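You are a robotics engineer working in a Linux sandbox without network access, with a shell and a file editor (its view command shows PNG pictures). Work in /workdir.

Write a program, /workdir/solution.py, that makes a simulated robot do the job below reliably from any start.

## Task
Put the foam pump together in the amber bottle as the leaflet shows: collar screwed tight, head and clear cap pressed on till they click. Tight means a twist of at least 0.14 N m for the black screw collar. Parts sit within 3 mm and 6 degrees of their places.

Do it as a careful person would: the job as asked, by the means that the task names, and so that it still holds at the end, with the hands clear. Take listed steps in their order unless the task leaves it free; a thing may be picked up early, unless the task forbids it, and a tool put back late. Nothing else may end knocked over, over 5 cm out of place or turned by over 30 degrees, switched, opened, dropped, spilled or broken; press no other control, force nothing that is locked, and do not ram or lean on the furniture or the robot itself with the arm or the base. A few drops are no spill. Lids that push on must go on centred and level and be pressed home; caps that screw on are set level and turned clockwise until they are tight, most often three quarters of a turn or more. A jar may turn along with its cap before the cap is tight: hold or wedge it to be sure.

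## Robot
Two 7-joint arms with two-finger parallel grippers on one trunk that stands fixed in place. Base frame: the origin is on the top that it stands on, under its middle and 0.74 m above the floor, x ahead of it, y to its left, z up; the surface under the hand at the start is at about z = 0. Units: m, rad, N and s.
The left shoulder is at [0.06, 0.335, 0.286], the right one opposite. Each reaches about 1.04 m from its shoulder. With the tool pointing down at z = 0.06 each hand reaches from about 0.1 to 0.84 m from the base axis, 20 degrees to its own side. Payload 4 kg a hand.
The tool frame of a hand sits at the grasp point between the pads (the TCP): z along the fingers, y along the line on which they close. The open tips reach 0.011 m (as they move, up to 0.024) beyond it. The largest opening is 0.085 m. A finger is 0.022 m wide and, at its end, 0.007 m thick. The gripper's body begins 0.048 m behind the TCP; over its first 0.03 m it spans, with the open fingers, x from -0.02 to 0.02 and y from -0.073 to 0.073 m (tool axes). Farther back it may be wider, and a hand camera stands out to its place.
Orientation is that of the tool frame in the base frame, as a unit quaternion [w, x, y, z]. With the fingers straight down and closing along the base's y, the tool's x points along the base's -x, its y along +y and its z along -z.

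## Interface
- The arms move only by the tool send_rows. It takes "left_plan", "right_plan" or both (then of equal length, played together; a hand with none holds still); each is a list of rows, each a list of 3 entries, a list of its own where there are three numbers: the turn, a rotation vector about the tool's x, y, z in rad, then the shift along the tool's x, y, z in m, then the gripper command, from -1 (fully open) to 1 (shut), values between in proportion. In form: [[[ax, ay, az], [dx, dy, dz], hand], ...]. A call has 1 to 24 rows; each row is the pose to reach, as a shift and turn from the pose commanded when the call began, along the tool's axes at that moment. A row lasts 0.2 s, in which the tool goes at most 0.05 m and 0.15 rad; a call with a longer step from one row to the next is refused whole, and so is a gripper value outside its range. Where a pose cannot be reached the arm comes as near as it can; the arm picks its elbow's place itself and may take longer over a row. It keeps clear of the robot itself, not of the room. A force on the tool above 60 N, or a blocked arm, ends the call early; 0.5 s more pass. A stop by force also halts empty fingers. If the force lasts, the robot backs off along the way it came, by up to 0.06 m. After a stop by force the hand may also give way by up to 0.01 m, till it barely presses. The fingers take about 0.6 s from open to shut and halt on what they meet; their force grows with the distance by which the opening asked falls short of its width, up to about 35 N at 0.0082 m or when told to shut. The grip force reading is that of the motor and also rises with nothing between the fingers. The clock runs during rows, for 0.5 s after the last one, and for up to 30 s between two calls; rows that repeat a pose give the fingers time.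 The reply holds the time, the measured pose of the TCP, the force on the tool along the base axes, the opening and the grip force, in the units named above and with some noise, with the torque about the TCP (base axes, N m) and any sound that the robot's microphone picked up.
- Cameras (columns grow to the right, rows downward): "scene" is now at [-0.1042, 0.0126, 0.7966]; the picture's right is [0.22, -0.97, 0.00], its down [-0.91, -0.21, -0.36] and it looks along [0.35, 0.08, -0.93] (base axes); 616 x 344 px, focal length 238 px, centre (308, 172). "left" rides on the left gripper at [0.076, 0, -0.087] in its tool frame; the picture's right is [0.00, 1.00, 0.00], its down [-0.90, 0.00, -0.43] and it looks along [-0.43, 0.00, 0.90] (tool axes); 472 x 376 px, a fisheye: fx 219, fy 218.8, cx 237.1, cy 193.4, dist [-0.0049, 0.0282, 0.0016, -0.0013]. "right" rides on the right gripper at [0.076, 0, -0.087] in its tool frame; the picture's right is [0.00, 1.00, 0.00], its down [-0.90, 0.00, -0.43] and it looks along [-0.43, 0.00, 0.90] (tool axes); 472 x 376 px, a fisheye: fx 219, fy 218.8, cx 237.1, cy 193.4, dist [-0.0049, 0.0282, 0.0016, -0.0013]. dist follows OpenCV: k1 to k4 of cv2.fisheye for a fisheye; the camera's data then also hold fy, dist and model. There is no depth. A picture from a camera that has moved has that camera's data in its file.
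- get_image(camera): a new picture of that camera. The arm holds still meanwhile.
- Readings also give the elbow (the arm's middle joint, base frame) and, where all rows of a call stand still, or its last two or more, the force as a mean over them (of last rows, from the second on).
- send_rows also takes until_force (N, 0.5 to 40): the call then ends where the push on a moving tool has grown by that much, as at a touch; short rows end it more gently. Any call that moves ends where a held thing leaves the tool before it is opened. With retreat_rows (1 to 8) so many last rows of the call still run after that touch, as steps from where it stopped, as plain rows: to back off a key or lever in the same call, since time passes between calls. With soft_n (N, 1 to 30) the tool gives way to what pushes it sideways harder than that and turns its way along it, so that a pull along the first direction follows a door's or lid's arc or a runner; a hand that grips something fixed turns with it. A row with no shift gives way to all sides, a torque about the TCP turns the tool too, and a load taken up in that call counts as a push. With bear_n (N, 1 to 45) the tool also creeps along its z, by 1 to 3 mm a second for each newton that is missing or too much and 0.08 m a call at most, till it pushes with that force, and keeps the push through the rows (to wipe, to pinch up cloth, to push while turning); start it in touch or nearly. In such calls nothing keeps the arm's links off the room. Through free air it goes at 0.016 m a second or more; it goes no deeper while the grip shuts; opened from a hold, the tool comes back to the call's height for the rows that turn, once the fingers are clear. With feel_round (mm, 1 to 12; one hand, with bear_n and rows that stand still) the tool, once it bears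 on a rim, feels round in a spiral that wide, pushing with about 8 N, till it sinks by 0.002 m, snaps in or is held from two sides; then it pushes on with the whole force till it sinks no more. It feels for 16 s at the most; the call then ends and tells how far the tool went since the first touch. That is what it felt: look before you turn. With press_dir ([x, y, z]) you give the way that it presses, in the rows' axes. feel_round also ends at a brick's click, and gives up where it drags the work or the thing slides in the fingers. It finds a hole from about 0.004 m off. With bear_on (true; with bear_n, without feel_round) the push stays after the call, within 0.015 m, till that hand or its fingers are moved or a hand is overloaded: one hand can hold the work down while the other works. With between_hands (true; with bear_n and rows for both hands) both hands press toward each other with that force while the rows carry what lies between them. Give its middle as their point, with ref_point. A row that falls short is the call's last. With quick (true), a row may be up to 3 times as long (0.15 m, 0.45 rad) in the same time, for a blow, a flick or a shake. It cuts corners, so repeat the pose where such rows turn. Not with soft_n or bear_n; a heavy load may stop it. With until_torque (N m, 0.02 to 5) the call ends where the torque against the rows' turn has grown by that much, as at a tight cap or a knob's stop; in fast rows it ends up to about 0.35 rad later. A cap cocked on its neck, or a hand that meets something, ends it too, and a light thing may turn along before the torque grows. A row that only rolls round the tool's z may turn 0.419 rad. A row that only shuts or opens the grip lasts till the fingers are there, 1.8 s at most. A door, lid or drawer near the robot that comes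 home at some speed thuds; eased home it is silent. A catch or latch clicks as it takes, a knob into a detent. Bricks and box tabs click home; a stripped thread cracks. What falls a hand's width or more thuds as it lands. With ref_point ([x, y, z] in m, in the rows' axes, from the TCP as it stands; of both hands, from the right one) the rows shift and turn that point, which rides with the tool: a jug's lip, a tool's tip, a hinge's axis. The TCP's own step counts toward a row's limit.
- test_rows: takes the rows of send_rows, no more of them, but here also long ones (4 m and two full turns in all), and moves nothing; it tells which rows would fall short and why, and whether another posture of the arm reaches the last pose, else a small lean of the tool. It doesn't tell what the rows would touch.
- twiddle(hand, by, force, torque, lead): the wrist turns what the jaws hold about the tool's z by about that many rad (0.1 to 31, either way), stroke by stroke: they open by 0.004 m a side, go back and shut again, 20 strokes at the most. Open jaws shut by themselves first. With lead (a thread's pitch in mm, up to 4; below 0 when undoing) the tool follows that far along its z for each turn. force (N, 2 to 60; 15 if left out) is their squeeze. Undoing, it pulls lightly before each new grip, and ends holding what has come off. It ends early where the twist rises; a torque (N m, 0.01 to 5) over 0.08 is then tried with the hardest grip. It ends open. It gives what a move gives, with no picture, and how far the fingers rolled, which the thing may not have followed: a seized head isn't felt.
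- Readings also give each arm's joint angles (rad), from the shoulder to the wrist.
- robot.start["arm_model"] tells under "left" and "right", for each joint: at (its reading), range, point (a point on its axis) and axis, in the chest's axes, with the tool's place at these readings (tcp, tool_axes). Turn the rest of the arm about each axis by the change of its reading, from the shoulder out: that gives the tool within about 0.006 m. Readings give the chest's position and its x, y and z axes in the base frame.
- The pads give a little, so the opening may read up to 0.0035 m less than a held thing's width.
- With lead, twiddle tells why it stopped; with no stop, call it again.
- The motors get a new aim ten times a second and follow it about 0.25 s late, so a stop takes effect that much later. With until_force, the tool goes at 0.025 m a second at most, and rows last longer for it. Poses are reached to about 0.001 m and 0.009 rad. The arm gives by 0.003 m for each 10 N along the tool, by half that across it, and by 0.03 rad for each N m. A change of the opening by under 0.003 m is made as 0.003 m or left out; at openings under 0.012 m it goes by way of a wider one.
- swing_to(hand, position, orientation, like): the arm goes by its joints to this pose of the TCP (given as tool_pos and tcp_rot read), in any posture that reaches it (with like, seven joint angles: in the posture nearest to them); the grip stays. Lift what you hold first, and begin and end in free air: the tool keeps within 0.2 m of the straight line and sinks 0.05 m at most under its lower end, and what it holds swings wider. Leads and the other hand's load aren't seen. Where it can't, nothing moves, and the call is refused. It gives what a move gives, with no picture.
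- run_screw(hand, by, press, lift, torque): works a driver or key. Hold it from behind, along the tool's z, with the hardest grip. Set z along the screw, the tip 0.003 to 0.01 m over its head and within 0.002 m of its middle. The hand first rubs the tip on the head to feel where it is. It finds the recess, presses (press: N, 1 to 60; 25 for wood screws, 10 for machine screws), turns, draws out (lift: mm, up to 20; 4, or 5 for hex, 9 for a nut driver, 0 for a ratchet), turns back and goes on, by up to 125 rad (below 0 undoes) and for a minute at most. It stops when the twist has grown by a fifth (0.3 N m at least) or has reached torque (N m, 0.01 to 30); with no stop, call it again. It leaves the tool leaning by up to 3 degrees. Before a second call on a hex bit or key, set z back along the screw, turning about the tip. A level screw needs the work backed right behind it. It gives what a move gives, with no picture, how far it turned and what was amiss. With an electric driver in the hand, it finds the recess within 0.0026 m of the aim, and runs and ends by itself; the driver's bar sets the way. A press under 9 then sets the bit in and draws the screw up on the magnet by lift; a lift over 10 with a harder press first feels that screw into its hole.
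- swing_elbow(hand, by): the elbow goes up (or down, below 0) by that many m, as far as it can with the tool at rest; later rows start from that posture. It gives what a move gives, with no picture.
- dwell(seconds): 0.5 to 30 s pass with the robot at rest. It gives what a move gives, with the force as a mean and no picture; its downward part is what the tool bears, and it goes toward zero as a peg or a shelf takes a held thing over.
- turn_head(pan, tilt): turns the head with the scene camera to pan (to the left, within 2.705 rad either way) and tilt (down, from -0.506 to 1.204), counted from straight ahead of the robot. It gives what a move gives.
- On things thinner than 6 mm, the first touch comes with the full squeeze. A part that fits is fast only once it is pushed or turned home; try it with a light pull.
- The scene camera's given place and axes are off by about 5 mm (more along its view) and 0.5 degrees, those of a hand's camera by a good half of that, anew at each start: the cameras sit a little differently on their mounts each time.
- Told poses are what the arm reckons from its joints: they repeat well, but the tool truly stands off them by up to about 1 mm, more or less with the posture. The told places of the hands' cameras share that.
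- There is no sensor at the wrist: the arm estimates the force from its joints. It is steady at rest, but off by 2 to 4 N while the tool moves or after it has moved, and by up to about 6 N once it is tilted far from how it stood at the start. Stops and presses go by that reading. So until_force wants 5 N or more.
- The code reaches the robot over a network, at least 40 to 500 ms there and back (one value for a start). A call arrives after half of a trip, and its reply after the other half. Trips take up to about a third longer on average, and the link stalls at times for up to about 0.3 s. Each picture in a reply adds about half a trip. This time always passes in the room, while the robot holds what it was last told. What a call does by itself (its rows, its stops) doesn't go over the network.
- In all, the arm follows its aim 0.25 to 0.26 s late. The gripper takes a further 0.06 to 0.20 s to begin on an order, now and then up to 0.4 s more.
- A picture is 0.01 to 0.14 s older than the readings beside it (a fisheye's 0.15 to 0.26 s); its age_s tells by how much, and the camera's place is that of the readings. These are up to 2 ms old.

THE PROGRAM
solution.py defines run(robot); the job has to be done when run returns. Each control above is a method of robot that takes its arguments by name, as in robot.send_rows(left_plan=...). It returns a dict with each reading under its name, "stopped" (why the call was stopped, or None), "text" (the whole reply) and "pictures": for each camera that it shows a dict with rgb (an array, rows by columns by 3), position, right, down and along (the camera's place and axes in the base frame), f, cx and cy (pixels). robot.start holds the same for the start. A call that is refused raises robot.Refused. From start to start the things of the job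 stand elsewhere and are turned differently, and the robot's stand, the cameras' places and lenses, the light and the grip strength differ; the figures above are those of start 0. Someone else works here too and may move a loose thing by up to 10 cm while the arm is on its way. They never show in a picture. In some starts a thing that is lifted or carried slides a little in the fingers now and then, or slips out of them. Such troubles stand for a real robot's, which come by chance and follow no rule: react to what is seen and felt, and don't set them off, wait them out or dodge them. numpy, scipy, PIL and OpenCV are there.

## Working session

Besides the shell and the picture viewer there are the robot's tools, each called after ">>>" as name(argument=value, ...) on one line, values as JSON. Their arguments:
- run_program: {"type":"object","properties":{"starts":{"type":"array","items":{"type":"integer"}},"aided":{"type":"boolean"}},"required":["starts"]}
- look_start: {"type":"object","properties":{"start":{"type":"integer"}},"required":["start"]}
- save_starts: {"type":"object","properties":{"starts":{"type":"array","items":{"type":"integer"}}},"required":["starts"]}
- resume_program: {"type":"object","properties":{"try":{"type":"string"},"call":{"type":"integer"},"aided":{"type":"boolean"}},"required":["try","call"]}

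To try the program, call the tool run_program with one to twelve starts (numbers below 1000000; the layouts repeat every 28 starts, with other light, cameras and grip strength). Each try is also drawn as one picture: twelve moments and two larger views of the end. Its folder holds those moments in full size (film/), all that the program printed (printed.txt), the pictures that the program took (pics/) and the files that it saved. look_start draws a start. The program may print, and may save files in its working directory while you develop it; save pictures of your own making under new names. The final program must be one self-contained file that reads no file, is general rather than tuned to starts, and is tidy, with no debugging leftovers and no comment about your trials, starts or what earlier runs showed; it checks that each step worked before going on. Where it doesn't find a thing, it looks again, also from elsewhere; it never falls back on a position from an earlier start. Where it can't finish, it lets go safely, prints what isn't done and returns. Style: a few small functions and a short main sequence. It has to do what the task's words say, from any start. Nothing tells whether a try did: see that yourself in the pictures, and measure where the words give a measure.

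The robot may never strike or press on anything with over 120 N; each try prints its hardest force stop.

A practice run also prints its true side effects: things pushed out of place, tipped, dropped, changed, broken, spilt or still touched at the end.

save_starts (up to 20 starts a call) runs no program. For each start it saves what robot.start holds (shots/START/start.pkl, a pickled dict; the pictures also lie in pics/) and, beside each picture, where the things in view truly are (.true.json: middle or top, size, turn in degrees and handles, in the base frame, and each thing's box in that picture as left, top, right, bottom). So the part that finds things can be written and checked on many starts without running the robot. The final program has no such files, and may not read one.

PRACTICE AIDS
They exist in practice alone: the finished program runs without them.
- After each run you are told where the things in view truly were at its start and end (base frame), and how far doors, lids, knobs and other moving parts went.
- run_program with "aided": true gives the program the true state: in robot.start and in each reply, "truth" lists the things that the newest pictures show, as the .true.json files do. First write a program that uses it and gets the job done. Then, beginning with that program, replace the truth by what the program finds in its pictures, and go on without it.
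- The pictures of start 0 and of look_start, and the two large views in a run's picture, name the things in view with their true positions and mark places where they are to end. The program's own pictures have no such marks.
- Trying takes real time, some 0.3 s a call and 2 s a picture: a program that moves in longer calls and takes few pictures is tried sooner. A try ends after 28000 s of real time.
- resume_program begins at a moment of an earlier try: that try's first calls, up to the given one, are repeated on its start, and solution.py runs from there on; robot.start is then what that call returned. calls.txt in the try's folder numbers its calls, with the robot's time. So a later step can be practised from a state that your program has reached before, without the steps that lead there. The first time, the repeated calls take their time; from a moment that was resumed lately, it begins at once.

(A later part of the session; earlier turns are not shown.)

```bash
cd /workdir; cat dev/rep.py dev/dropdry.py dev/hook.py dev/drop.py dev/show.sh dev/par.sh
```

```text
"""Replay of records: load(run) -> list of records; args(rec) rebuilds bench and views with the current sources."""
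import sys, pickle, time, glob, os
exec(''.join(open(f).read() for f in sorted(glob.glob('/workdir/src/[a-z]_*.py'))) + open('/workdir/dev/aid.py').read())
np.set_printoptions(precision=3, suppress=True, linewidth=170)
SHORT = {t.name: k for k, t in dict(seal=SEAL, barrel=BARREL, spring=SPRING, piston=PISTON, collar=COLLAR, gauze=GAUZE, head=HEAD, cap=CAP, bottle=BOTTLE, board=BOARD, leaflet=LEAFLET).items()}
class R: pass
def mm(v): return '[' + ' '.join('%.1f' % (1000 * x) for x in np.ravel(v)) + ']'
def grasp_of(d):
    b = d.get('band') or dict(low=0, width=d['width'])
    return Grasp(d['tool'], min((x for p in PARTS for x in p.bands), key=lambda x: abs(x.low - b['low']) + abs(x.width - b['width'])), d['opening'], d['cost'])
class Run:
    def __init__(s, name):
        s.dir = name if os.path.isdir(name) else glob.glob(f'/workdir/runs/{name}')[0]; s.name = os.path.basename(s.dir)
        d = pickle.load(open(s.dir + '/records.pkl', 'rb')); s.records, s.pics, s.start = d['records'], d['pics'], d['start']
    def pic(s, i): return dict(s.pics[i], rgb=cv2.imdecode(s.pics[i]['rgb'], 1))
    def bench(s, snap):
        r = R(); r.start = s.start; b = Bench(r)
        for k, v in snap.items():
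            if k not in ('places', 'fitted', 'parking', 'arms'): setattr(b, k, v)
        b.places = {NAMES[k]: v for k, v in snap['places'].items()}; b.fitted = {NAMES[k]: v for k, v in snap['fitted'].items()}
        b.parking = {a: snap['parking'][a.side] for a in b.arms if a.side in snap['parking']}
        for a, d in zip(b.arms, snap['arms']):
            d = dict(d); a.chain.low, a.chain.high = d.pop('low'), d.pop('high'); vars(a).update(d)
            a.shunned = list(getattr(a, 'shunned', [])); a.part = NAMES.get(a.part); a.grasp = a.grasp and grasp_of(a.grasp)
        return b
    def args(s, rec):
        box = []
        def un(a):
            k = a[0]
            if k == 'view':
                p = un(a[1]); side = a[3] if isinstance(a[3], (str, type(None))) else next((x.side for x in box[0].arms if np.allclose(x.camera_error, a[3])), None); v = View(p, a[2], side and box[0].arms[side == 'right']); v.rgb = p['rgb']; v.frame = a[4] if len(a) > 4 else v.frame; return v
            if k == 'pic': return s.pic(a[1])
            if k == 'thing': return NAMES[a[1]]
            if k == 'arm': return box[0].arms[a[1] == 'right']
            if k == 'bench': box.append(s.bench(a[1])); return box[0]
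            if k == 'grasp': return grasp_of(a[1])
            if k == 'list': return [un(x) for x in a[1]]
            return a[1]
        return [un(a) for a in rec['args']]
    def of(s, fn, thing=None):
        return [r for r in s.records if r['fn'] == fn and (thing is None or subject(r) is thing)]
    def at(s, call, fn=None): return next(r for r in s.records if r['call'] == call and fn in (None, r['fn']))
def subject(rec):
    for a in rec['args']:
        if a[0] == 'thing': return NAMES[a[1]]
    return next((NAMES[a['part']] for a in rec['args'][0][1]['arms'] if a['part']), None)
def off(thing, place, truth):
    t = truth.get(thing.name)
    if not t or place is None: return '?'
    mid = (place @ [0.0035 * (thing is HEAD), 0, thing.height / 2, 1])[:3]
    return mm(mid - t['centre']) + ' tilt %.0f/%d' % (np.degrees(np.arccos(np.clip(place[2, 2], -1, 1))), t['tilt'])
def overlay(view, items, centre=None, half=50, scale=3, rgb=None):
    rgb = view.rgb if rgb is None else rgb
    if centre is None: x0, y0, w, h = 0, 0, rgb.shape[1], rgb.shape[0]
    else: u = view.pixels(np.array([centre]))[0]; x0, y0, w, h = int(u[0]) - half, int(u[1]) - half, 2 * half, 2 * half
    im = cv2.warpAffine(np.ascontiguousarray(rgb[:, :, ::-1]), np.array([[scale, 0, -x0 * scale], [0, scale, -y0 * scale]], float), (int(w * scale), int(h * scale)), flags=cv2.INTER_CUBIC)
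    im = (255 * (im / 255.) ** .8).astype(np.uint8)
    for k, (thing, place) in enumerate(items):
        pts = Match(thing, view, []).outline(place, 0.)[0]
        if not len(pts): continue
        a, b = np.split(view.pixels(pts, place), 2)
        for u in ((a + b) / 2 - [x0, y0]) * scale: cv2.circle(im, (int(u[0] * 16), int(u[1] * 16)), 10, [(0, 255, 0), (255, 0, 255), (0, 255, 255)][k % 3], -1, cv2.LINE_AA, 4)
    return im
def sheet(ims, cols, out='/tmp/m.png'):
    ims = ims + [0 * ims[0]] * (-len(ims) % cols); cv2.imwrite(out, np.vstack([np.hstack(ims[k:k + cols]) for k in range(0, len(ims), cols)]))
def label(im, s): cv2.putText(im, s, (3, 13), 0, 0.45, (0, 255, 255), 1); return im
"""Planning dry run for parts dropped at random."""
import sys
src=open('/workdir/dev/dry.py').read().split("if __name__")[0]; exec(src)
exec(open('/workdir/src/d_vision.py').read())
rng=np.random.default_rng(int(sys.argv[1]))
for n in map(int,sys.argv[1:]):
    b0=mk(n); t0=time.time(); out=[]
    for a in b0.arms: put_at(a,b0.parking[a])
    P0=dict(b0.places)
    for i,part in enumerate(PARTS):
      for rep in range(2):
        b=b0; b.places={k:v for k,v in P0.items() if k not in PARTS[:i+1]}; b.fitted={p:p.seat for p in PARTS[:i]}
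        for a in b.arms: put_at(a,b.parking[a]); a.part=None; a.width=OPEN
        ground=moved(b.table[0],TOP.solids)+moved(b.places[BOARD],BOARD.solids)
        for k in range(200):
            s=rng.uniform(); c=((1-s)*P0[part][:3,3]+s*P0[BOTTLE][:3,3])*[1,1,0]+np.r_[rng.normal(0,.06,2),0]
            kind=rng.choice(['lie','lie','lie','up','down']) if part in (HEAD,COLLAR,CAP) else 'up' if part is SEAL else 'lie'
            if kind=='down' and part is CAP: kind='lie'
            F={'lie':lying(part)@turn(Z,rng.choice([-1.16,1.16])*(part is HEAD)),'up':np.eye(4),'down':turn(X,np.pi)}[kind]
            place=settled(part,pose(c)@turn(Z,rng.uniform(0,7))@F,ground)
            sk=carry(place,part.skin); fl=distance(sk*[1,1,0]+.005*Z,ground)<0
            if (fl.all() or not fl.any()) and distance(sk,b.things()+MAST+ARM_BASES).min()>-.0002 and distance(sk,[b.table]).max()<0: break
        b.places[part]=place; s=part.name.split()[-1][:4]+' '+kind+' at %s gap%.0f:'%(np.round(c[:2],2),1000*distance(sk[sk[:,2]>sk[:,2].min()+.004],[x for x in b.things(part) if x[1][2]>.0046 or x[0][2,3]>.005 or not fl.any()]+MAST+ARM_BASES).min())
        for k in range(3):
            p=b.plan_direct(part)
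            if p: break
            p,st=next(((p,st) for st in ('foot','side') for p in [b.plan_shift(part,st)] if p),(None,None))
            if not p: s+='NOPLAN'; break
            s+=take(b,part,p); a=p[1]; d=b.plan_set_down(a,part,p[2],st)
            if not d: s+='NOSET'; a.part=None; p=None; break
            s+=send(b,a,d[1])+' '+st+' '; b.places[part]=d[2]; a.part=None; p=None
        else: s+='LOOP'
        if p:
            s+=take(b,part,p); a=p[1]; d=b.plan_put(a,part,p[2]); s+=send(b,a,d[1]) if d else 'NOPUT'; a.part=None
        print(n,s,flush=True)

# ---- dev hook: logs beliefs against the truth and keeps replayable records
import pickle, time, traceback, os, zlib
np.set_printoptions(precision=3, suppress=True, linewidth=200)
LOG, RECORDS, TRUTH, STATE = [], [], {}, dict(call=0, t=0., depth=0, bench=None)
SHORT = {t.name: k for k, t in dict(seal=SEAL, barrel=BARREL, spring=SPRING, piston=PISTON, collar=COLLAR, gauze=GAUZE, head=HEAD, cap=CAP, bottle=BOTTLE, board=BOARD, leaflet=LEAFLET).items()}
def log(*a):
    LOG.append('%4d %5.0f ' % (STATE['call'], STATE['t']) + ' ' * STATE['depth'] + ' '.join(map(str, a)))
    with open('log.txt', 'a') as f: f.write(LOG[-1] + '\n')
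def mm(v): return '[' + ' '.join('%.1f' % (1000 * x) for x in np.ravel(v)) + ']'
class Spy:
    def __init__(s, robot): s.r, s.start, s.Refused = robot, robot.start, robot.Refused; s.note(robot.start)
    def note(s, rep):
        STATE['t'] = rep.get('t', STATE['t'])
        for t in rep.get('truth') or []:
            if t['name'] in NAMES and t['centre'][2] < 0.7:
                old = TRUTH.get(t['name']); TRUTH[t['name']] = t
                b = STATE['bench']; held = b and any(a.part is NAMES[t['name']] or norm(a.tool[:3, 3] - t['centre']) < .08 and a.grasp and a.holding() for a in b.arms)
                if old and not held and norm(np.subtract(old['centre'], t['centre'])) > 0.0025: log('  TRUTH moved', SHORT[t['name']], old['centre'], '->', t['centre'], 'tilt', t['tilt'])
    def __getattr__(s, name):
        def call(**k):
            try: rep = getattr(s.r, name)(**k)
            except s.r.Refused as e: STATE['call'] += 1; log('  refused', name, str(e)[:100]); raise
            STATE['call'] += 1; s.note(rep)
            if rep.get('stopped') and 'until_force' not in k or rep.get('stopped') and 'changed by' not in rep['stopped']: log('  STOP', name, rep['stopped'][:200])
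            for a in STATE['bench'].arms if STATE['bench'] and 'left_tool_pos' in rep else []:
                t = a.part and next((t for t in rep.get('truth') or [] if t['name'] == a.part.name), None)
                if t:
                    rot = Rotation.from_quat(np.roll(rep[a.side + '_tcp_rot'], -1)).as_matrix()
                    now = np.r_[(np.array(t['centre']) - rep[a.side + '_tool_pos']) @ rot]
                    if STATE.get('hold') and STATE['hold'][0] is a.grasp and norm(now - STATE['hold'][1]) > .0022:
                        log('  SLID', SHORT[a.part.name], mm(now - STATE['hold'][1]), 'up in tool', rot[2], 'tilt', t['tilt'], 'w', rep[a.side + '_grip_width'], 'in', name); STATE['hold'] = None
                    if not STATE.get('hold') or STATE['hold'][0] is not a.grasp: STATE['hold'] = (a.grasp, now)
            if rep.get('heard'): log('  heard', rep['heard'])
            if name == 'twiddle': log('  twiddle', {a: b for a, b in rep.items() if not a.startswith(('left', 'right', 'chest', 'head', 'text', 'pictures', 'truth'))}, rep[k['hand'] + '_tool_pos'], '|', [l for l in rep['text'].split('\n') if not l.startswith(('left', 'right', 'chest', 'head', 't:'))])
            return rep
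        return call
def off(thing, place):
    t = TRUTH.get(thing.name)
    if not t or place is None: return '?'
    if thing in (BOARD, LEAFLET): return mm((place[:3, 3] - t['centre'])[:2])
    mid = (place @ [0.0035 * (thing is HEAD), 0, thing.height / 2, 1])[:3]
    return mm(mid - t['centre']) + ' tilt %.0f/%d' % (np.degrees(np.arccos(np.clip(place[2, 2], -1, 1))), t['tilt'])
_view_init = View.__init__
def view_init(s, picture, balls, arm=None): _view_init(s, picture, balls, arm); s.raw = (picture, balls, arm and arm.side)
View.__init__ = view_init
PICS = {}
def packed(a):
    if isinstance(a, View): return ('view', packed(a.raw[0]), *a.raw[1:], a.frame.copy())
    if isinstance(a, dict) and 'rgb' in a:
        PICS.setdefault(id(a), (a, len(PICS))); return ('pic', PICS[id(a)][1])
    if isinstance(a, Thing): return ('thing', a.name)
    if isinstance(a, Arm): return ('arm', a.side)
    if isinstance(a, Bench): return ('bench', snapshot(a))
    if isinstance(a, Grasp): return ('grasp', dict(vars(a), band=dict(vars(a.band))))
    if isinstance(a, list): return ('list', [packed(x) for x in a])
    return ('raw', a)
def snapshot(b):
    out = {k: v for k, v in vars(b).items() if k not in ('robot', 'arms', 'places', 'fitted', 'parking', 'clues')}
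    out.update(room=list(b.room), places={k.name: v for k, v in b.places.items()}, fitted={k.name: v for k, v in b.fitted.items()}, parking={a.side: q for a, q in b.parking.items()},
        arms=[dict({k: v for k, v in vars(a).items() if k not in ('robot', 'chain', 'reply', 'clues')}, part=a.part and a.part.name, grasp=a.grasp and dict(vars(a.grasp), band=vars(a.grasp.band)), low=a.chain.low.copy(), high=a.chain.high.copy()) for a in b.arms])
    return out
FINDS = []
_convincing = convincing
def convincing(thing, find):
    if not FINDS or FINDS[-1] is not find: FINDS.append(find)
    return _convincing(thing, find)
def traced(name, after=None, keep=False, before=None):
    fn = globals()[name]
    def wrapper(*a, **k):
        if isinstance(a[0], Bench): STATE['bench'] = a[0]
        names = ' '.join(SHORT[x.name] if isinstance(x, Thing) else x.side if isinstance(x, Arm) else '' for x in a).strip()
        if keep: RECORDS.append(dict(fn=name, call=STATE['call'], args=[packed(x) for x in (a if isinstance(a[0], Bench) else (STATE['bench'], *a))], kw=k, truth=dict(TRUTH)))
        if not after: log(name, names, before(*a) if before else '')
        STATE['depth'] += 1; t0 = time.process_time(); n = len(FINDS); res = 'RAISED'
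        try: res = fn(*a, **k); return res
        except Exception as e:
            if not getattr(e, 'logged', 0): log('TROUBLE', e if isinstance(e, Trouble) else traceback.format_exc()); e.logged = 1
            raise
        finally:
            STATE['depth'] -= 1
            if after: log(name, names, '->', bool(res) if name == 'spot' else '', ' '.join('q%.2f/%d' % (f.quality, f.length) for f in FINDS[n:]), after(*a), 'cpu %.1f' % (time.process_time() - t0))
    globals()[name] = wrapper
def grasp_text(b, part, arm, g, q):
    T = b.places[part] @ g.tool
    return 'w%.1f ' % (1000 * g.band.width) + 'g%.1f tilt%4.0f vert%3.0f h%3.0f op%2.0f' % (g.cost, np.degrees(np.arctan2(-g.tool[2, 0], -g.tool[2, 2])), np.degrees(np.arccos(min(1, -T[2, 2]))), 1000 * (g.tool @ [0, 0, tip_reach(g.band.width) - .01, 1])[2], 1000 * (g.opening - g.band.width) / 2)
for _n in ('survey', 'locate', 'set_down', 'put', 'inspect', 'screw_tight', 'slide_bottle', 'twist_collar', 'press_home', 'recover', 'withdraw'): traced(_n)
traced('add', keep=True)
traced('watchers', lambda b, a: 'parked' if b.parked(b.other(a)) else '')
traced('pick', before=grasp_text)
traced('scan_room', lambda b: ' '.join(off(t, b.places.get(t)) for t in (BOTTLE, BOARD)))
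traced('refit', lambda b, t, *a: off(t, b.places[t]) + ' yaw %.1f' % np.degrees(np.arctan2(*b.places[t][1::-1, 0])), True)
traced('spot', lambda b, t, *a: off(t, FINDS[-1].place), True)
traced('confirm', lambda b, t, *a: off(t, b.places.get(t)), True)
traced('straighten', lambda b, v: off(BOARD, b.places[BOARD]) + ' ' + ' '.join('%s %d %s' % (a.side, sum(x.arm is a for x in v), np.degrees(Rotation.from_matrix(a.camera_error[:3, :3]).as_rotvec()).round(2)) for a in b.arms), True)
traced('check_hold', lambda b, arm, *a: off(arm.part, arm.tool @ inv(arm.grasp.tool)), True)
def fitted_text(b, t, *a):
    f = FOUND[-1]; return 'q%.2f/%d ' % (f.quality, f.length) + off(t, f.place) + ' true %s' % (TRUTH.get(t.name) or {}).get('centre')
FOUND = []
_spot_fitted = spot_fitted
def spot_fitted(*a): FOUND.append(_spot_fitted(*a)); return FOUND[-1]
traced('spot_fitted', fitted_text, True)
_move = Arm.move
def move(s, target, step=0.02, touch=None, **k):
    ok = _move(s, target, step, touch, **k)
    if touch or not ok or s.opening == 0 and s.force[2] > 3: log('  move', s.side, 'touch', touch, ok, 'at', mm(s.tool[:3, 3]), 'short', mm(s.tool[:3, 3] - target[:3, 3]), 'F', s.force, 'w', mm(s.width))
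    return ok
Arm.move = move
_stroke, _felt, FELT = stroke, twist_felt, []
def twist_felt(*a): FELT.append(_felt(*a)); return FELT[-1]
def stroke(arm, holder, target):
    FELT.clear(); ok = _stroke(arm, holder, target); c = TRUTH.get(COLLAR.name) or {}
    log('  stroke', ok, 'miss', mm(change_between(target, arm.tool)[:3]), '%.2f' % change_between(target, arm.tool)[5], 'F', arm.force, 'felt', (np.array(FELT[1:]) - FELT[0]).round(2), c.get('centre'), c.get('tilt'), c.get('yaw'), 'q', arm.q.round(2))
    return ok
_grip = Arm.grip
def grip(s, opening): _grip(s, opening); log('  grip', s.side, mm(opening), '->', mm(s.width), 'gf', s.reply[s.side + '_grasp_force'], 'F', s.force)
Arm.grip = grip
def logged_swing(self, q, halvings=3):
    q0 = self.q
    try: ok = _swing(self, q, halvings)
    except Trouble:
        log('STOPPED swing', self.side, q0, q, self.chain.forward(np.array([q0, q]))[0][:, :3, 3]); raise
    if halvings == 3 and not ok: log('  swing astray', self.side, q0, q, 'got', self.q)
    return ok
Arm.swing = logged_swing
_run = run
def run(robot):
    try: _run(Spy(robot))
    except Exception: log(traceback.format_exc()); print(traceback.format_exc()[-700:])
    log('END cpu %.0f' % time.process_time())
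    print('calls', STATE['call'], 't', STATE['t'], 'cpu %.0f' % time.process_time())
    pics = [dict(p, rgb=cv2.imencode('.png', np.asarray(p['rgb']))[1]) for p, _ in PICS.values()]
    pickle.dump(dict(records=RECORDS, pics=pics, start={k: v for k, v in robot.start.items() if k != 'pictures'}), open('records.pkl', 'wb'))

# ---- dev: practise recovery by letting go of some parts on the way
_go = Bench.go
DROPS = []
def dropping_go(self, arm, q):
    if not DROPS:
        rng = np.random.default_rng(int(1e4 * sum(np.abs(self.robot.start['left_tool_pos']))) + int(1e4 * sum(np.abs(self.robot.start['right_tool_pos']))))
        w = np.array([0, 5, 1, 2, 2, 4, 5, 5.])
        DROPS.extend([rng] + [PARTS[i] for i in rng.choice(8, 3, replace=False, p=w / w.sum())])
    if arm.part in DROPS[1:]:
        DROPS.remove(arm.part)
        way = self.way(arm, q)
        if way:
            arm.swing(arm.q + DROPS[0].uniform(.15, .85) * (way[0] - arm.q))
        log('DROP', arm.part.name, 'at', mm(arm.tool[:3, 3]))
        arm.grip(arm.width + .03)
    return _go(self, arm, q)
Bench.go = dropping_go
#!/bin/bash
# dev/show.sh run from to : compact log
awk -v a=${2:-0} -v b=${3:-9999} '$1>=a && $1<=b' /workdir/runs/$1/log.txt | grep -v "refit\| let_go\| locate \| inspect " | sed -E 's/ cpu [0-9.]+//; s/-> None//; s/^ *([0-9]+) +[0-9]+ /\1/; s/ +/ /g; s/F \[[^]]* ([-0-9.]+) ?\]/Fz \1/' | cut -c1-${4:-150}
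#!/bin/bash
# dev/par.sh script [starts...]
export OMP_NUM_THREADS=1 OPENBLAS_NUM_THREADS=1; s=$1; shift; a=(${@:-$(seq 0 27)}); e=(); o=()
for i in "${!a[@]}"; do if ((i%2)); then o+=(${a[i]}); else e+=(${a[i]}); fi; done
python3 $s ${e[@]} > /tmp/a.txt & python3 $s ${o[@]} > /tmp/b.txt; wait; sort -s -n -k1,1 /tmp/a.txt /tmp/b.txt
```

```bash
cd /workdir; cat src/d_vision.py; cat dev/dry.py dev/aid.py dev/resume.py dev/subs.py
```

```text
# ---------------------------------------------------------------- seeing

BLURS = (3.0, 1.2, 0.0)


def blurred(image, sigma):
    return cv2.GaussianBlur(np.float32(image), (0, 0), sigma) if sigma else np.float32(image)


def sample(image, pixels):
    return cv2.remap(image, pixels, None, cv2.INTER_LINEAR)


def edge_maps(rgb):
    """Edges as (cos, sin) of twice their direction, strong and faint ones alike, at each of the blurs."""
    smooth = blurred(rgb, 0.7)
    dx, dy = cv2.Scharr(smooth, -1, 1, 0), cv2.Scharr(smooth, -1, 0, 1)
    power = (dx * dx + dy * dy).sum(2)
    scale = cv2.dilate(power, np.ones((5, 5))) + 5 * np.median(power[power > 0])
    edges = np.dstack([(dx * dx - dy * dy).sum(2), 2 * (dx * dy).sum(2)]) / scale[..., None]
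    return {blur: blurred(edges, blur) * np.float32(np.hypot(1, blur)) for blur in BLURS}


class View:
    """One picture with its camera, its colours as against the table's, its edges and how far the robot lets it see."""

    def __init__(self, picture, balls, arm=None):
        axes = Rotation.from_matrix(np.column_stack([picture[key] for key in ("right", "down", "along")])).as_matrix()
        self.arm, self.lens = arm, picture.get("dist")
        self.frame = pose(picture["position"], axes) @ (arm.camera_error if arm else np.eye(4))
        self.focal, self.centre = np.array([picture["f"], picture.get("fy", picture["f"])]), np.array([picture["cx"], picture["cy"]]) - 0.5
        tone = np.log(np.float32(picture["rgb"]) + 12)
        self.edges, self.glitter = edge_maps(picture["rgb"]), np.clip(cv2.cornerMinEigenVal(tone.mean(2), 5) / 0.015, 0, 1)
        flat = (np.dstack(np.meshgrid(np.arange(0, tone.shape[1], 2), np.arange(0, tone.shape[0], 2))) + 0.01 - self.centre) / self.focal
        angles = np.linspace(0, 1.5, 300)
        angle = np.interp(norm(flat, axis=-1, keepdims=True), self.bent(angles), angles)
        self.rays = np.dstack([unit(flat) * np.sin(angle), np.cos(angle)])
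        self.free = np.where(angle[..., 0] < 1.02, np.float32(9), 0)
        for ball in carry(inv(self.frame), balls):
            along, square = self.rays @ ball[:3], ball[:3] @ ball[:3] - ball[3] ** 2
            hit = along > np.sqrt(square) if square > 0 else along > 9
            self.free[hit] = np.minimum(self.free[hit], along[hit] - ball[3] / 2)
        red, green, blue = cv2.split(blurred(tone, 0.7))
        hues = np.dstack([red - green, blue - green, (red + green + blue) / 3])
        ground = np.stack(np.meshgrid(np.arange(0, 0.5, 0.01), np.arange(-0.5, 0.5, 0.01), [0]), -1).reshape(-1, 3)
        ground = ground[self.sees(ground, self.free)]
        tints = sample(blurred(hues, 2), self.pixels(ground)[None])[0] if len(ground) else hues[0]
        self.hues = hues - np.median(tints[np.argsort(tints[:, 0] - tints[:, 1] - 0.05 * tints[:, 2])[:1 + len(tints) // 3]], 0)

    @property
    def eye(self):
        return self.frame[:3, 3]

    def within(self, frame):
        """This view with its camera counted from another frame."""
        self.frame = inv(frame) @ self.frame
        return self

    def bent(self, angle):
        return np.tan(np.minimum(angle, 1.5)) if self.lens is None else angle * np.polyval([*self.lens[::-1], 1], angle * angle)

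    def pixels(self, points, frame=np.eye(4)):
        """Where the points of a frame, or of a stack of frames, fall in the picture."""
        local = carry(inv(self.frame) @ frame, points)
        across = np.hypot(local[..., 0], local[..., 1]) + 1e-9
        return np.float32(local[..., :2] * (self.bent(np.arctan2(across, local[..., 2])) / across)[..., None] * self.focal + self.centre)

    def depth(self, solids):
        """How far each ray runs free, at half the picture's size."""
        depth = self.free.copy()
        for frame, half in moved(inv(self.frame), solids):
            middle, size = frame[:3, 3], norm(np.where(np.isinf(half), 0, half))
            near = self.rays @ middle > np.sqrt(middle @ middle - size ** 2) if norm(middle) > size else depth > 0
            depth[near] = np.minimum(depth[near], first_hit(np.zeros(3), self.rays[near], [(frame, half)]))
        return depth

    def sees(self, points, depth):
        column, row = np.int32(np.clip(self.pixels(points) / 2 + 1.5, 0, np.add(depth.shape[::-1], 1))).T
        return np.pad(depth, 1)[row, column] > norm(points - self.eye, axis=1) - 0.008

    def share(self, colour):
        """How much each pixel looks like a colour, from 0 to 1."""
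        if colour not in COLOURS:
            return self.glitter if colour == "glitter" else np.full_like(self.glitter, 0.4)
        low, high = np.float32(COLOURS[colour]).T
        return np.exp(-np.square((self.hues - np.clip(self.hues, low, high)) / np.float32([0.02, 0.04, 0.15])).sum(2))


def edges_of(frame, half, eye, step):
    """Points along the rims and flanks of a rod or the edges of a block: place, tangent times length, inward direction."""
    spaced = [np.linspace(-1, 1, 2 * int(min(size, 1) / step) + 5)[1::2, None] for size in 2 * half]
    if np.isinf(half[1]):
        radial, local = heading(around(int(6.3 * half[0] / step) + 8)), (eye - frame[:3, 3]) @ frame[:3, :3]
        lines = [(half[0] * radial + end * half[2] * Z, 2 * np.pi * half[0] * np.cross(Z, radial)) for end in (-1, 1)]
        swing = np.arccos(min(1, half[0] / norm(local[:2])))
        lines += [(half[0] * heading(np.arctan2(local[1], local[0]) + side * swing) + spaced[2] * half[2] * Z, 2 * half[2] * Z) for side in (-1, 1)]
    else:
        lines = [(np.roll([0, *corner], k) * half + spaced[k] * np.roll(X, k) * half, 2 * np.roll(X, k) * half)
                 for k in range(3) for corner in itertools.product((-1, 1), repeat=2)]
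    points, tangents = np.vstack([line for line, _ in lines]), np.vstack([0 * line + way / len(line) for line, way in lines])
    return carry(frame, points), tangents @ frame[:3, :3].T, -points @ frame[:3, :3].T


class Match:
    """Rates poses of one thing by how well its outline meets the edges and colours of one view."""

    def __init__(self, thing, view, others, close=[]):
        """The other solids hide it roughly; close ones, which it may stand in, hide it exactly."""
        self.thing, self.view, self.others, self.close = thing, view, others, close
        self.depth = cv2.erode(view.depth(others), np.ones((3, 3)))
        share = view.share(thing.colour)
        if thing is CAP:      # it tints the table blue and makes wood look like the table
            covered = cv2.resize(np.float32(view.depth(others) < view.depth(TABLE)), share.shape[::-1])
            share = np.maximum(share, covered * view.share("table"))
        self.shares = {blur: blurred(share, blur) for blur in BLURS}

    def against(self, ground):
        """The depths of only those rays that end on the ground."""
        bare = cv2.erode(np.uint8(self.view.depth(ground) < np.minimum(self.view.depth(self.others) + 0.001, 1.5)), np.ones((5, 5)))
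        return self.depth * bare

    def outline(self, place, blur):
        """What is seen of the outline: points just inside and outside it, lengths in pixels, and where the thing's colour ends."""
        thing, eye = self.thing, carry(inv(place), self.view.eye[None])[0]
        pixel = norm(eye) / self.view.focal[0]
        step = max((2 + 1.5 * blur) * pixel, max(half[np.isfinite(half)].max() for _, half in thing.solids) / 25)
        pieces = [edges_of(frame, half, eye, step) for frame, half in [*thing.solids, *thing.holes]]
        points, tangents, inward = map(np.vstack, zip(*pieces))
        solid = np.arange(len(points)) < sum(len(piece[0]) for piece in pieces[:len(thing.solids)])
        span = norm(points - eye, axis=1)
        rays = (points - eye) / span[:, None]
        seen = first_hit(eye, rays, thing.solids + moved(inv(place), self.close)) > span - 0.0015
        seen &= self.view.sees(carry(place, points), self.depth)
        normals = np.cross(tangents, rays) + 1e-12
        lengths = norm(normals, axis=1) / span * self.view.focal[0] * np.where(solid, 1, 0.5)
        normals = unit(normals) * (np.sign((normals * inward).sum(1)) * span * (1.5 + blur / 2) / self.view.focal[0])[:, None]
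        sides = np.array([points + normals, points - normals])[:, seen]
        inner, outer = (self.coloured(eye, unit(side - eye)) for side in sides)
        return np.vstack(np.where((outer > inner)[:, None], sides[::-1], sides)), lengths[seen], inner != outer

    def coloured(self, eye, rays):
        """Which rays meet the thing where it has its colour: the gauze has pale ends."""
        span = first_hit(eye, rays, self.thing.solids)
        return (span < 8) & (norm((eye + span[:, None] * rays)[:, :2], axis=1) >= 0.98 * GAUZE.solids[0][1][0] * (self.thing is GAUZE))

    def rate(self, outline, places, blur):
        points, lengths, border = outline
        if not len(points):
            return np.zeros(len(places))
        inner, outer = np.split(self.view.pixels(points, places), 2, 1)
        dx, dy = np.moveaxis(inner - outer, -1, 0)
        cos, sin = np.moveaxis(sample(self.view.edges[blur], (inner + outer) / 2), -1, 0)
        edge = np.clip((cos * (dx * dx - dy * dy) + 2 * sin * dx * dy) / (dx * dx + dy * dy + 1e-9), -0.3, 1)
        colour = sample(self.shares[blur], inner) - 0.5 * sample(self.shares[blur], outer) - 0.25
        edgy, tinted = {SPRING: (0, 1), GAUZE: (0.5, 1)}.get(self.thing, (1, 1 if blur else 0.2))
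        return (edgy * (edge - 0.15) + tinted * colour * border) @ lengths


def climb(rate, spread, rounds=6, count=90):
    """The best-rated vector near zero, by drawing tries and narrowing in on the better ones; also what spread is left."""
    mean, shape = 0 * spread, np.diag(spread)
    for _ in range(rounds):
        draws = random.standard_normal((count // 2, len(shape))) @ shape
        draws = np.vstack([draws, -draws])
        best = draws[np.argsort(-rate(mean + draws))[:count // 9]]
        mean, shape = mean + best.mean(0), np.linalg.qr(np.vstack([0.45 * shape, 0.85 * best / np.sqrt(len(best))]), "r")
    return mean


@dataclass
class Find:
    place: np.ndarray
    score: float              # grows with the length of outline that the pictures bear out
    length: float             # of the outline that should be seen, in pixels
    misses: list = ()         # how far beside this place each view shows it

    @property
    def quality(self):
        return self.score / (self.length + 20)


def fit(matches, place, spread, ground=[], blurs=BLURS, rounds=6):
    """Refine a pose that may be off by the given shifts and turns; with ground, the thing tends to come to rest on it."""
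    thing = matches[0].thing
    for stage, blur in enumerate(blurs):
        outlines, middle = [match.outline(place, blur) for match in matches], carry(place, thing.middle[None])[0]
        length, support = sum(outline[1].sum() for outline in outlines), nearby(ground, middle, 2 * thing.size + 0.04) * (thing in PARTS)

        def likeness(places):
            return sum(match.rate(outline, places, blur) for match, outline in zip(matches, outlines))

        def sunk(places):
            return np.maximum(0, -distance(carry(places, thing.skin), support).min(1)) if support else np.zeros(1)

        def rate(changes):
            places = nudge(changes, middle) @ place
            return likeness(places) - bool(support) * length * 30 / (1 + blur) * (changes[:, 2] + 3 * sunk(places))
        place = nudge(climb(rate, np.multiply(spread, 0.4 ** stage), rounds), middle) @ place
    return Find(place, (likeness(place[None]) - 100 * length * np.maximum(0, sunk(place[None]) - 0.004))[0], length)


def triangulate(matches, place, doubt):
    """Shift a pose toward the lines of sight on which the views show the thing, as far as the doubt along each axis allows."""
    weight, pull, sights = np.diag(1 / np.square(doubt)), np.zeros(3), []
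    for match in matches:
        find, ray = fit([match], place, [0.0015] * 3 + [0] * 3, blurs=BLURS[1:]), unit(middle_of(match.thing, place) - match.view.eye)
        across, shift = (np.eye(3) - np.outer(ray, ray)) * (find.quality > 0.1), (find.place - place)[:3, 3]
        trust = across * min(1, find.score / 40) / 0.0007 ** 2
        weight, pull, sights = weight + trust, pull + trust @ shift, sights + [(find.score, find.length, across, shift)]
    move, (scores, lengths, _, _) = np.linalg.solve(weight, pull), zip(*sights)
    return Find(pose(move) @ place, sum(scores), sum(lengths), [across @ (shift - move) for *_, across, shift in sights])


def line_up(views, find):
    """Take out each camera's own small error, so that all views show a find just where it is."""
    for view, miss in zip(views, find.misses):
        view.within(pose(miss))


def seeds(matches, centre, radius, ground):
    """Spots over which the views agree on the thing's colour against the bare ground."""
    thing = matches[0].thing
    steps = np.arange(-radius, radius, max(thing.size / 15, 0.003))
    spots = np.stack(np.meshgrid(centre[0] + steps, centre[1] + steps, [0]), -1).reshape(-1, 3)
    votes, depths = np.zeros(len(spots)), [match.against(ground) if thing in PARTS else match.depth for match in matches]
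    for height in (0.05, 0.06) if thing is CAP else (0.01, 0.02, 0.03) if thing in PARTS else [np.clip(thing.middle[2], 0, 0.05)]:
        points = spots + height * Z
        seen = [match.view.sees(points, depth) for match, depth in zip(matches, depths)]
        shares = [sample(match.shares[BLURS[1]], match.view.pixels(points).reshape(len(steps), -1, 2)).ravel() for match in matches]
        votes = np.maximum(votes, np.multiply(seen, shares).sum(0) / (np.sum(seen, 0) + 1))
    allowed = (distance(spots, ground) < 0.002) & (norm((spots - centre)[:, :2], axis=1) < radius)
    votes = allowed * blurred((votes * allowed).reshape(len(steps), -1), 0.5 * thing.size / (steps[1] - steps[0])).ravel()
    least = 0.25 * votes.max()
    while votes.max() > least:
        spot = spots[votes.argmax()]
        votes[norm(spots - spot, axis=1) < (max(1.7 * thing.size, 0.02) if thing in PARTS else thing.size)] = 0
        yield spot


def stances(thing):
    """The ways a thing may stand or lie with its middle over the origin."""
    if thing not in PARTS:
        ways = turn(Z, around(1 if thing.name == BOTTLE.name else 24))
    else:
        rolls = [turn(Z, roll) for roll in ((-1.2, 1.2) if thing is HEAD else (0,))]
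        ways = [flip @ turn(Z, yaw) for flip in (np.eye(4), turn(X, np.pi))[:1 + (thing is not CAP)] for yaw in around(8 if thing is HEAD else 1)]
        ways += [turn(Z, yaw) @ turn(Y, 0.28) for yaw in around(8) if thing in (SEAL, COLLAR, CAP)]
        ways += [turn(Z, yaw) @ lying(thing) @ roll for yaw in around(16) for roll in rolls]
        ways += [turn(Z, yaw) @ turn(Y, 1.17) for yaw in around(16) if thing is HEAD]      # propped on its spout
    return [pose(-carry(way, thing.middle[None])[0] * [1, 1, 0]) @ way for way in ways]


def settled(thing, place, ground):
    """The pose raised or lowered till the thing touches the table or the board."""
    skin = carry(place, thing.skin)
    floor = np.where(distance(skin * [1, 1, 0] + 0.005 * Z, ground) < 0, 0.009, 0)
    return lifted(place, np.max(floor - skin[:, 2])) if thing in PARTS else place


def rested(thing, place, ground):
    """A found pose put right: standing or lying flat where it nearly does, and on the ground where it nearly touches it."""
    for up, least in [(Z, 0.99), (-Z, 0.99)] + [([-0.4, side, 0], 0.93) for side in (-0.917, 0.917) if thing is HEAD]:
        if place[2, :3] @ up > least:
            place = nudge(np.r_[0, 0, 0, np.cross(place[:3, :3] @ up, Z)], middle_of(thing, place)) @ place
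    return settled(thing, place, ground) if abs(settled(thing, place, ground) - place).max() < 0.004 else place


def middle_of(thing, place):
    return carry(place, thing.middle[None])[0]


def freedom(thing, shift, angle):
    """How a thing at rest may be off: parts in any way, the others only along the table."""
    return [shift, shift, 0.4 * shift, angle, angle, angle] if thing in PARTS else [shift, shift, 0, 0, 0, angle * (thing.name != BOTTLE.name)]


def best_finds(finds, count):
    return sorted(finds, key=lambda find: -find.score)[:count]


def search(matches, centre, radius, ground, count=5, blurs=BLURS):
    """The best find of a thing on the ground within a circle."""
    thing, rough = matches[0].thing, []
    reach, coarse = max(0.3 * thing.size, 0.005), BLURS[thing in PARTS]
    for spot in itertools.islice(seeds(matches, centre, radius, ground), count):
        near = sorted(matches, key=lambda match: norm(match.view.eye - spot) - match.view.sees(spot[None] + 0.02 * Z, match.depth)[0])[:3]
        rough += [fit(near, settled(thing, pose(spot) @ stance, ground), [reach, reach, 0, 0, 0, 0.12], blurs=(coarse, blurs[-1]), rounds=3)
                  for stance in stances(thing)]
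    finds = best_finds([fit(matches, settled(thing, find.place, ground), freedom(thing, 0.6 * reach, 0.1), ground, (coarse, *blurs[1:]))
                        for find in best_finds(rough, 8)], 2) or [Find(np.eye(4), 0, 0)]
    if thing is HEAD:
        finds = best_finds([fit(matches, finds[0].place @ turn(Z, roll), freedom(thing, MM, 0.05), ground, BLURS[1:], 2) for roll in around(24)], 2)
    return best_finds([fit(matches, find.place, freedom(thing, 0.3 * reach, 0.05), ground, blurs[1:]) for find in finds], 1)[0]
"""Planning dry run of whole layouts."""
import sys, pickle, time, json, glob
sys.path.insert(0,'/workdir/dev')
from truth import truth
exec(''.join(open(f).read() for f in sorted(glob.glob('/workdir/src/[a-f]_*.py')))+open('/workdir/dev/aid.py').read())
class R: pass
def mk(n):
    r=R(); r.start=pickle.load(open(f'/workdir/shots/{n}/start.pkl','rb')); b=Bench(r); T=truth(n)
    b.places={NAMES[k]:v for k,v in pickle.load(open(f'/workdir/dev/found/found{n}.pkl','rb'))[0].items()}
    b.places[LEAFLET]=true_pose(T[LEAFLET.name])
    for p in PARTS:
        b.places.setdefault(p,b.station(p))
        if norm((b.places[p]-b.station(p))[:3,3])<.005 and b.places[p][2,2]>.99: b.places[p]=b.station(p)
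    true_room(b,b.places[BOARD])
    for a in b.arms: b.choose_parking(a)
    return b
def put_at(a,q): a.q=q; a.tool=a.aim=a.chain.forward(q[None])[0][0]
def trip(b,a,q):
    for m in (0.025,0.018,0.012,0.008):
        w=b.way(a,q,[m])
        if w: put_at(a,q); return '' if m==.025 else '(m%d)'%(1000*m)
    put_at(a,q); return '(NOWAY)'
def to(a,tool): put_at(a,a.chain.follow(a.q[None],tool)[0][0])
def send(b,a,q):
    o=b.other(a); return ('' if b.parked(o) else trip(b,o,b.parking[o]))+trip(b,a,q)
def take(b,part,p):
    c,a,g,q=p; a.width=g.opening; s=send(b,a,q); T=b.places[part]@g.tool; to(a,T); to(a,lifted(T,b.lift(part))); a.part,a.grasp,a.width=part,g,g.band.width; del b.places[part]
    return '%s%.0f g%.1f op%.0f'%(a.side[0],1000*g.band.width,g.cost,500*(g.opening-g.band.width))+s
if __name__=='__main__':
  for n in map(int,sys.argv[1:]):
    t0=time.time(); b=mk(n); out=[''.join(trip(b,a,b.parking[a]) for a in b.arms)]
    for part in PARTS:
        s=SHORT=part.name.split()[-1][:4]+':'
        for k in range(3):
            p=b.plan_direct(part)
            if p: break
            p,st=next(((p,st) for st in ('foot','side') for p in [b.plan_shift(part,st)] if p),(None,None))
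            if not p: s+='NOPLAN'; break
            s+=take(b,part,p); a=p[1]; d=b.plan_set_down(a,part,p[2],st)
            if not d: s+='NOSET'; a.part=None; p=None; break
            s+=send(b,a,d[1])+' '+st+' '; b.places[part]=d[2]; a.part=None; p=None
        if p:
            s+=take(b,part,p); a=p[1]; d=b.plan_put(a,part,p[2]); s+=send(b,a,d[1]) if d else 'NOPUT'; a.part=None
        b.places.pop(part,None); b.fitted[part]=part.seat+part.proud
        if part is COLLAR:
            h=b.fitted[part]+.009+tip_reach(.047); p,sh=next(((p,sh) for sh in b.roomy_shifts() for p in [b.plan_hold(h,sh)] if p),(None,None))
            if not p: s+=' NOHOLD'
            else:
                a=p[1]; a.width=OPEN; s+=' hold '+a.side[0]+send(b,a,p[2]); to(a,p[3]); to(a,p[4]@p[3]); a.width=.055; o=b.other(a); P=b.places[BOTTLE]; b.places[BOTTLE]=pose(sh)@P; d=b.plan_above(o,b.over_bottle(h),a.balls()); o.width=.07
                s+=' bk%.0f'%(1000*norm((p[3]-P)[:2,3])); s+=' sh%.0f base %.0f c%.1f'%(1000*norm(sh),1000*(.06+distance(b.over_bottle(.1),ARM_BASES)),p[0])+(trip(b,o,d[2])+' lk%.0f'%(1000*apart(o.balls()[:19],a.balls()[:19])) if d else 'NOABOVE'); s+=trip(b,o,b.parking[o]); put_at(a,p[2]); b.places[BOTTLE]=P
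        elif part.proud:
            p=best_of((b.plan_above(a,b.over_bottle(part.seat+part.height+tip_reach(0))) for a in b.arms),2); s+=(send(b,p[1],p[2]) if p else ' NOPRESS')
        b.fitted[part]=part.seat; out.append(s)
    print(n,'%.0fs'%(time.time()-t0),' | '.join(out),flush=True)

# ---- dev aids
NAMES = {t.name: t for t in PARTS + [BOTTLE, BOARD, LEAFLET]}
def true_pose(t, head=None):
    thing = NAMES[t['name']]; c = np.array(t['centre']); yaw = np.radians(t['yaw']); tilt = np.radians(t['tilt'])
    if thing in (BOARD, LEAFLET, BOTTLE): return pose(c * [1, 1, 0]) @ turn(Z, yaw)
    if t['tilt'] < 3: F = turn(Z, yaw)
    elif t['tilt'] > 170: F = turn(Z, yaw + np.pi / 2 * (thing is HEAD)) @ turn(X, np.pi)
    elif thing is HEAD:
        h = yaw - np.pi / 2 if head is None else head
        F = turn(Z, h) @ turn(Y, tilt) @ turn(Z, np.sign(np.sin(yaw - h)) * np.radians(66))
    else: F = turn(Z, 0. if head is None else head) @ turn(Y, tilt)
    return pose(c) @ F @ pose(-thing.height / 2 * Z - 0.0035 * X * (thing is HEAD))
def true_room(bench, board):
    B = abs(board[1, 0]) < 0.9
    bench.furnish(turn(Z, np.pi / 4) @ pose([0.126, -0.211, 0]) if B else pose([0.336, 0.2, 0]))
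def true_bench(robot, truth, heads={}):
    bench = Bench(robot)
    for t in truth:
        if t['centre'][2] < 0.5 and t['name'] in NAMES: bench.places[NAMES[t['name']]] = true_pose(t, heads.get(t['name']))
    if BOARD not in bench.places:
        s, g = bench.places[SEAL], bench.places[SPRING]
        bench.places[BOARD] = pose((s @ [0.105, 0.04, 0, 1])[:3] * [1, 1, 0], s[:3, :3])
    for part in (SEAL, SPRING, GAUZE):
        bench.places.setdefault(part, bench.places[BOARD] @ pose(MM * np.array(STATIONS[part])))
    true_room(bench, bench.places[BOARD])
    for arm in bench.arms: bench.choose_parking(arm)
    return bench
def said(rep):
    extra = {k: v for k, v in rep.items() if not k.startswith(('left', 'right', 'chest', 'head', 'text', 'pictures', 'truth', 'stopped')) and k != 't'}
    lines = [l for l in rep['text'].split('\n') if not l.startswith(('left', 'right', 'chest', 'head', 't:', 'stopped'))]
    if extra or lines: print('   TEXT:', ' | '.join(lines), extra)
_swing = Arm.swing
def logged_swing(self, q, halvings=3):
    q0 = self.q
    try: ok = _swing(self, q, halvings)
    except Trouble:
        tl = self.chain.forward(np.array([q0, q]))[0]
        print('STOPPED swing', self.side, np.round(q0, 2), np.round(q, 2), np.round(tl[:, :3, 3], 3)); raise
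    if halvings == 3 and (not ok or VERBOSE): print('swing', ok, self.side, np.round(q0, 2).tolist(), np.round(q, 2).tolist(), 'got', np.round(self.q, 2).tolist(), np.round(self.tool[:3, 3], 3), self.reply['t'])
    return ok
Arm.swing = logged_swing
VERBOSE = False

# ---- dev: go on from an 'add' record of one of the runs listed in dev/resume.txt
_fresh = run
def run(robot):
    import pickle
    if robot.start.get("t", 9) < 1: return _fresh(robot)
    best = (9, None, None)
    for name in open('/workdir/dev/resume.txt').read().split():
        d = pickle.load(open(f'/workdir/runs/{name}/records.pkl', 'rb'))
        for rec in d['records']:
            if rec['fn'] == 'add':
                miss = max(np.abs(a['q'] - robot.start[a['side'] + '_joint angles']).max() for a in rec['args'][0][1]['arms'])
                if miss < best[0]: best = (miss, rec, d['start'])
    miss, rec, start = best
    robot.start.update({k: start[k] for k in ('arm_model', 'chest position')})
    b, snap = Bench(robot), rec['args'][0][1]
    for k, v in snap.items():
        if k not in ('places', 'fitted', 'parking', 'arms'): setattr(b, k, v)
    b.places = {NAMES[k]: v for k, v in snap['places'].items()}; b.fitted = {NAMES[k]: v for k, v in snap['fitted'].items()}
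    b.parking = {a: snap['parking'][a.side] for a in b.arms}
    for a, d in zip(b.arms, snap['arms']):
        d = dict(d); a.chain.low, a.chain.high = d.pop('low'), d.pop('high'); vars(a).update(d); a.part = a.grasp = None
    STATE['call'] = rec['call']; TRUTH.update(rec['truth']); STATE['bench'] = b; log('RESUMED miss', miss)
    missing = PARTS[PARTS.index(NAMES[rec['args'][1][1]]):]
    if 'EXPERIMENT' in globals(): return EXPERIMENT(b, robot)
    try:
        assemble(b, missing)
    except Trouble as trouble: print(trouble)
    withdraw(b)
    print('missing', [p.name for p in missing])
def sub(f, a, b):
    f='/workdir/'+f; s=open(f).read(); assert s.count(a)==1,(f,a,s.count(a)); open(f,'w').write(s.replace(a,b))
def between(f, a, b, new):
    f='/workdir/'+f; s=open(f).read(); i=s.index(a); j=s.index(b,i) if b else len(s); open(f,'w').write(s[:i]+new+s[j:])
```

```bash
cd /workdir; for s in 99 122; do echo == $s; grep -n "DROP\|TROUBLE\| pick \|set_down\| add \|spot gauze -> True" runs/078_start$s/log.txt | sed -E 's/ +/ /g' | cut -c1-150 | awk '/add gauze/{f=1} f' | head -24; done
```

```text
== 99
234: 395 1061 add gauze 
238: 401 1077 spot gauze -> True q0.16/124 [-0.3 -0.6 0.0] tilt 0/0 cpu 0.5
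239: 401 1077 pick gauze right w9.0 g0.5 tilt -0 vert 0 h 22 op 9
246: 411 1097 DROP yellow gauze insert at [257.2 -288.1 150.4]
249: 412 1098 TROUBLE it slipped out of the fingers
255: 417 1118 add gauze 
259: 422 1148 spot gauze -> True q0.63/147 [-0.2 0.7 -0.5] tilt 90/90 cpu 1.0
260: 422 1148 pick gauze left w9.0 g2.6 tilt -90 vert 0 h -4 op 9
266: 434 1192 set_down left 
272: 445 1224 spot gauze -> True q0.73/158 [0.7 -0.1 -0.5] tilt 90/90 cpu 0.8
273: 445 1224 pick gauze left w9.0 g2.1 tilt 90 vert 0 h 16 op 9
278: 452 1240 set_down left 
284: 462 1265 spot gauze -> True q0.71/156 [0.3 -0.3 -0.5] tilt 90/90 cpu 0.8
285: 462 1265 pick gauze left w9.0 g2.1 tilt -90 vert 0 h 16 op 9
290: 469 1281 set_down left 
293: 474 1291 TROUBLE it keeps lying awkwardly
299: 480 1311 add gauze 
303: 487 1331 spot gauze -> True q0.66/141 [0.7 -1.0 -0.5] tilt 90/90 cpu 0.7
304: 487 1331 pick gauze left w9.0 g2.1 tilt -90 vert 0 h 16 op 9
309: 494 1348 set_down left 
315: 504 1366 spot gauze -> True q0.69/138 [0.7 -0.4 -0.6] tilt 90/90 cpu 0.8
316: 504 1366 pick gauze left w9.0 g2.1 tilt -90 vert 0 h 16 op 9
321: 512 1385 set_down left 
327: 522 1414 spot gauze -> True q0.69/139 [0.1 -0.8 -0.5] tilt 90/90 cpu 0.8
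== 122
176: 292 811 add gauze 
180: 297 821 spot gauze -> True q0.29/121 [0.3 -1.7 -0.0] tilt 0/0 cpu 0.6
181: 297 821 pick gauze right w9.0 g0.5 tilt -0 vert 0 h 22 op 9
187: 306 845 DROP yellow gauze insert at [182.0 -218.9 166.1]
190: 307 847 TROUBLE it slipped out of the fingers
196: 313 855 add gauze 
200: 326 888 spot gauze -> True q0.66/140 [0.6 -0.3 -0.5] tilt 90/90 cpu 0.7
201: 326 888 pick gauze left w9.0 g2.9 tilt-120 vert 30 h 12 op 9
206: 334 906 set_down left 
212: 345 925 spot gauze -> True q0.80/161 [-0.3 -0.4 -0.6] tilt 90/90 cpu 0.7
213: 345 925 pick gauze left w9.0 g2.1 tilt 90 vert 0 h 4 op 9
218: 352 941 set_down left 
224: 362 955 spot gauze -> True q0.67/141 [-0.7 -0.3 -0.5] tilt 90/90 cpu 0.7
225: 362 955 pick gauze left w9.0 g2.1 tilt 90 vert 0 h 4 op 9
230: 371 973 set_down left 
233: 376 983 TROUBLE it keeps lying awkwardly
239: 383 992 add gauze 
243: 388 998 spot gauze -> True q0.64/160 [-0.3 -1.2 -0.5] tilt 90/90 cpu 0.7
244: 388 998 pick gauze left w9.0 g2.1 tilt 90 vert 0 h 16 op 9
249: 396 1016 set_down left 
255: 406 1035 spot gauze -> True q0.56/142 [0.9 -0.3 -0.6] tilt 90/90 cpu 0.6
256: 406 1035 pick gauze left w9.0 g2.1 tilt -90 vert 0 h 16 op 9
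261: 414 1054 set_down left 
267: 424 1072 spot gauze -> True q0.79/156 [0.0 -0.5 -0.5] tilt 90/90 cpu 0.7
```

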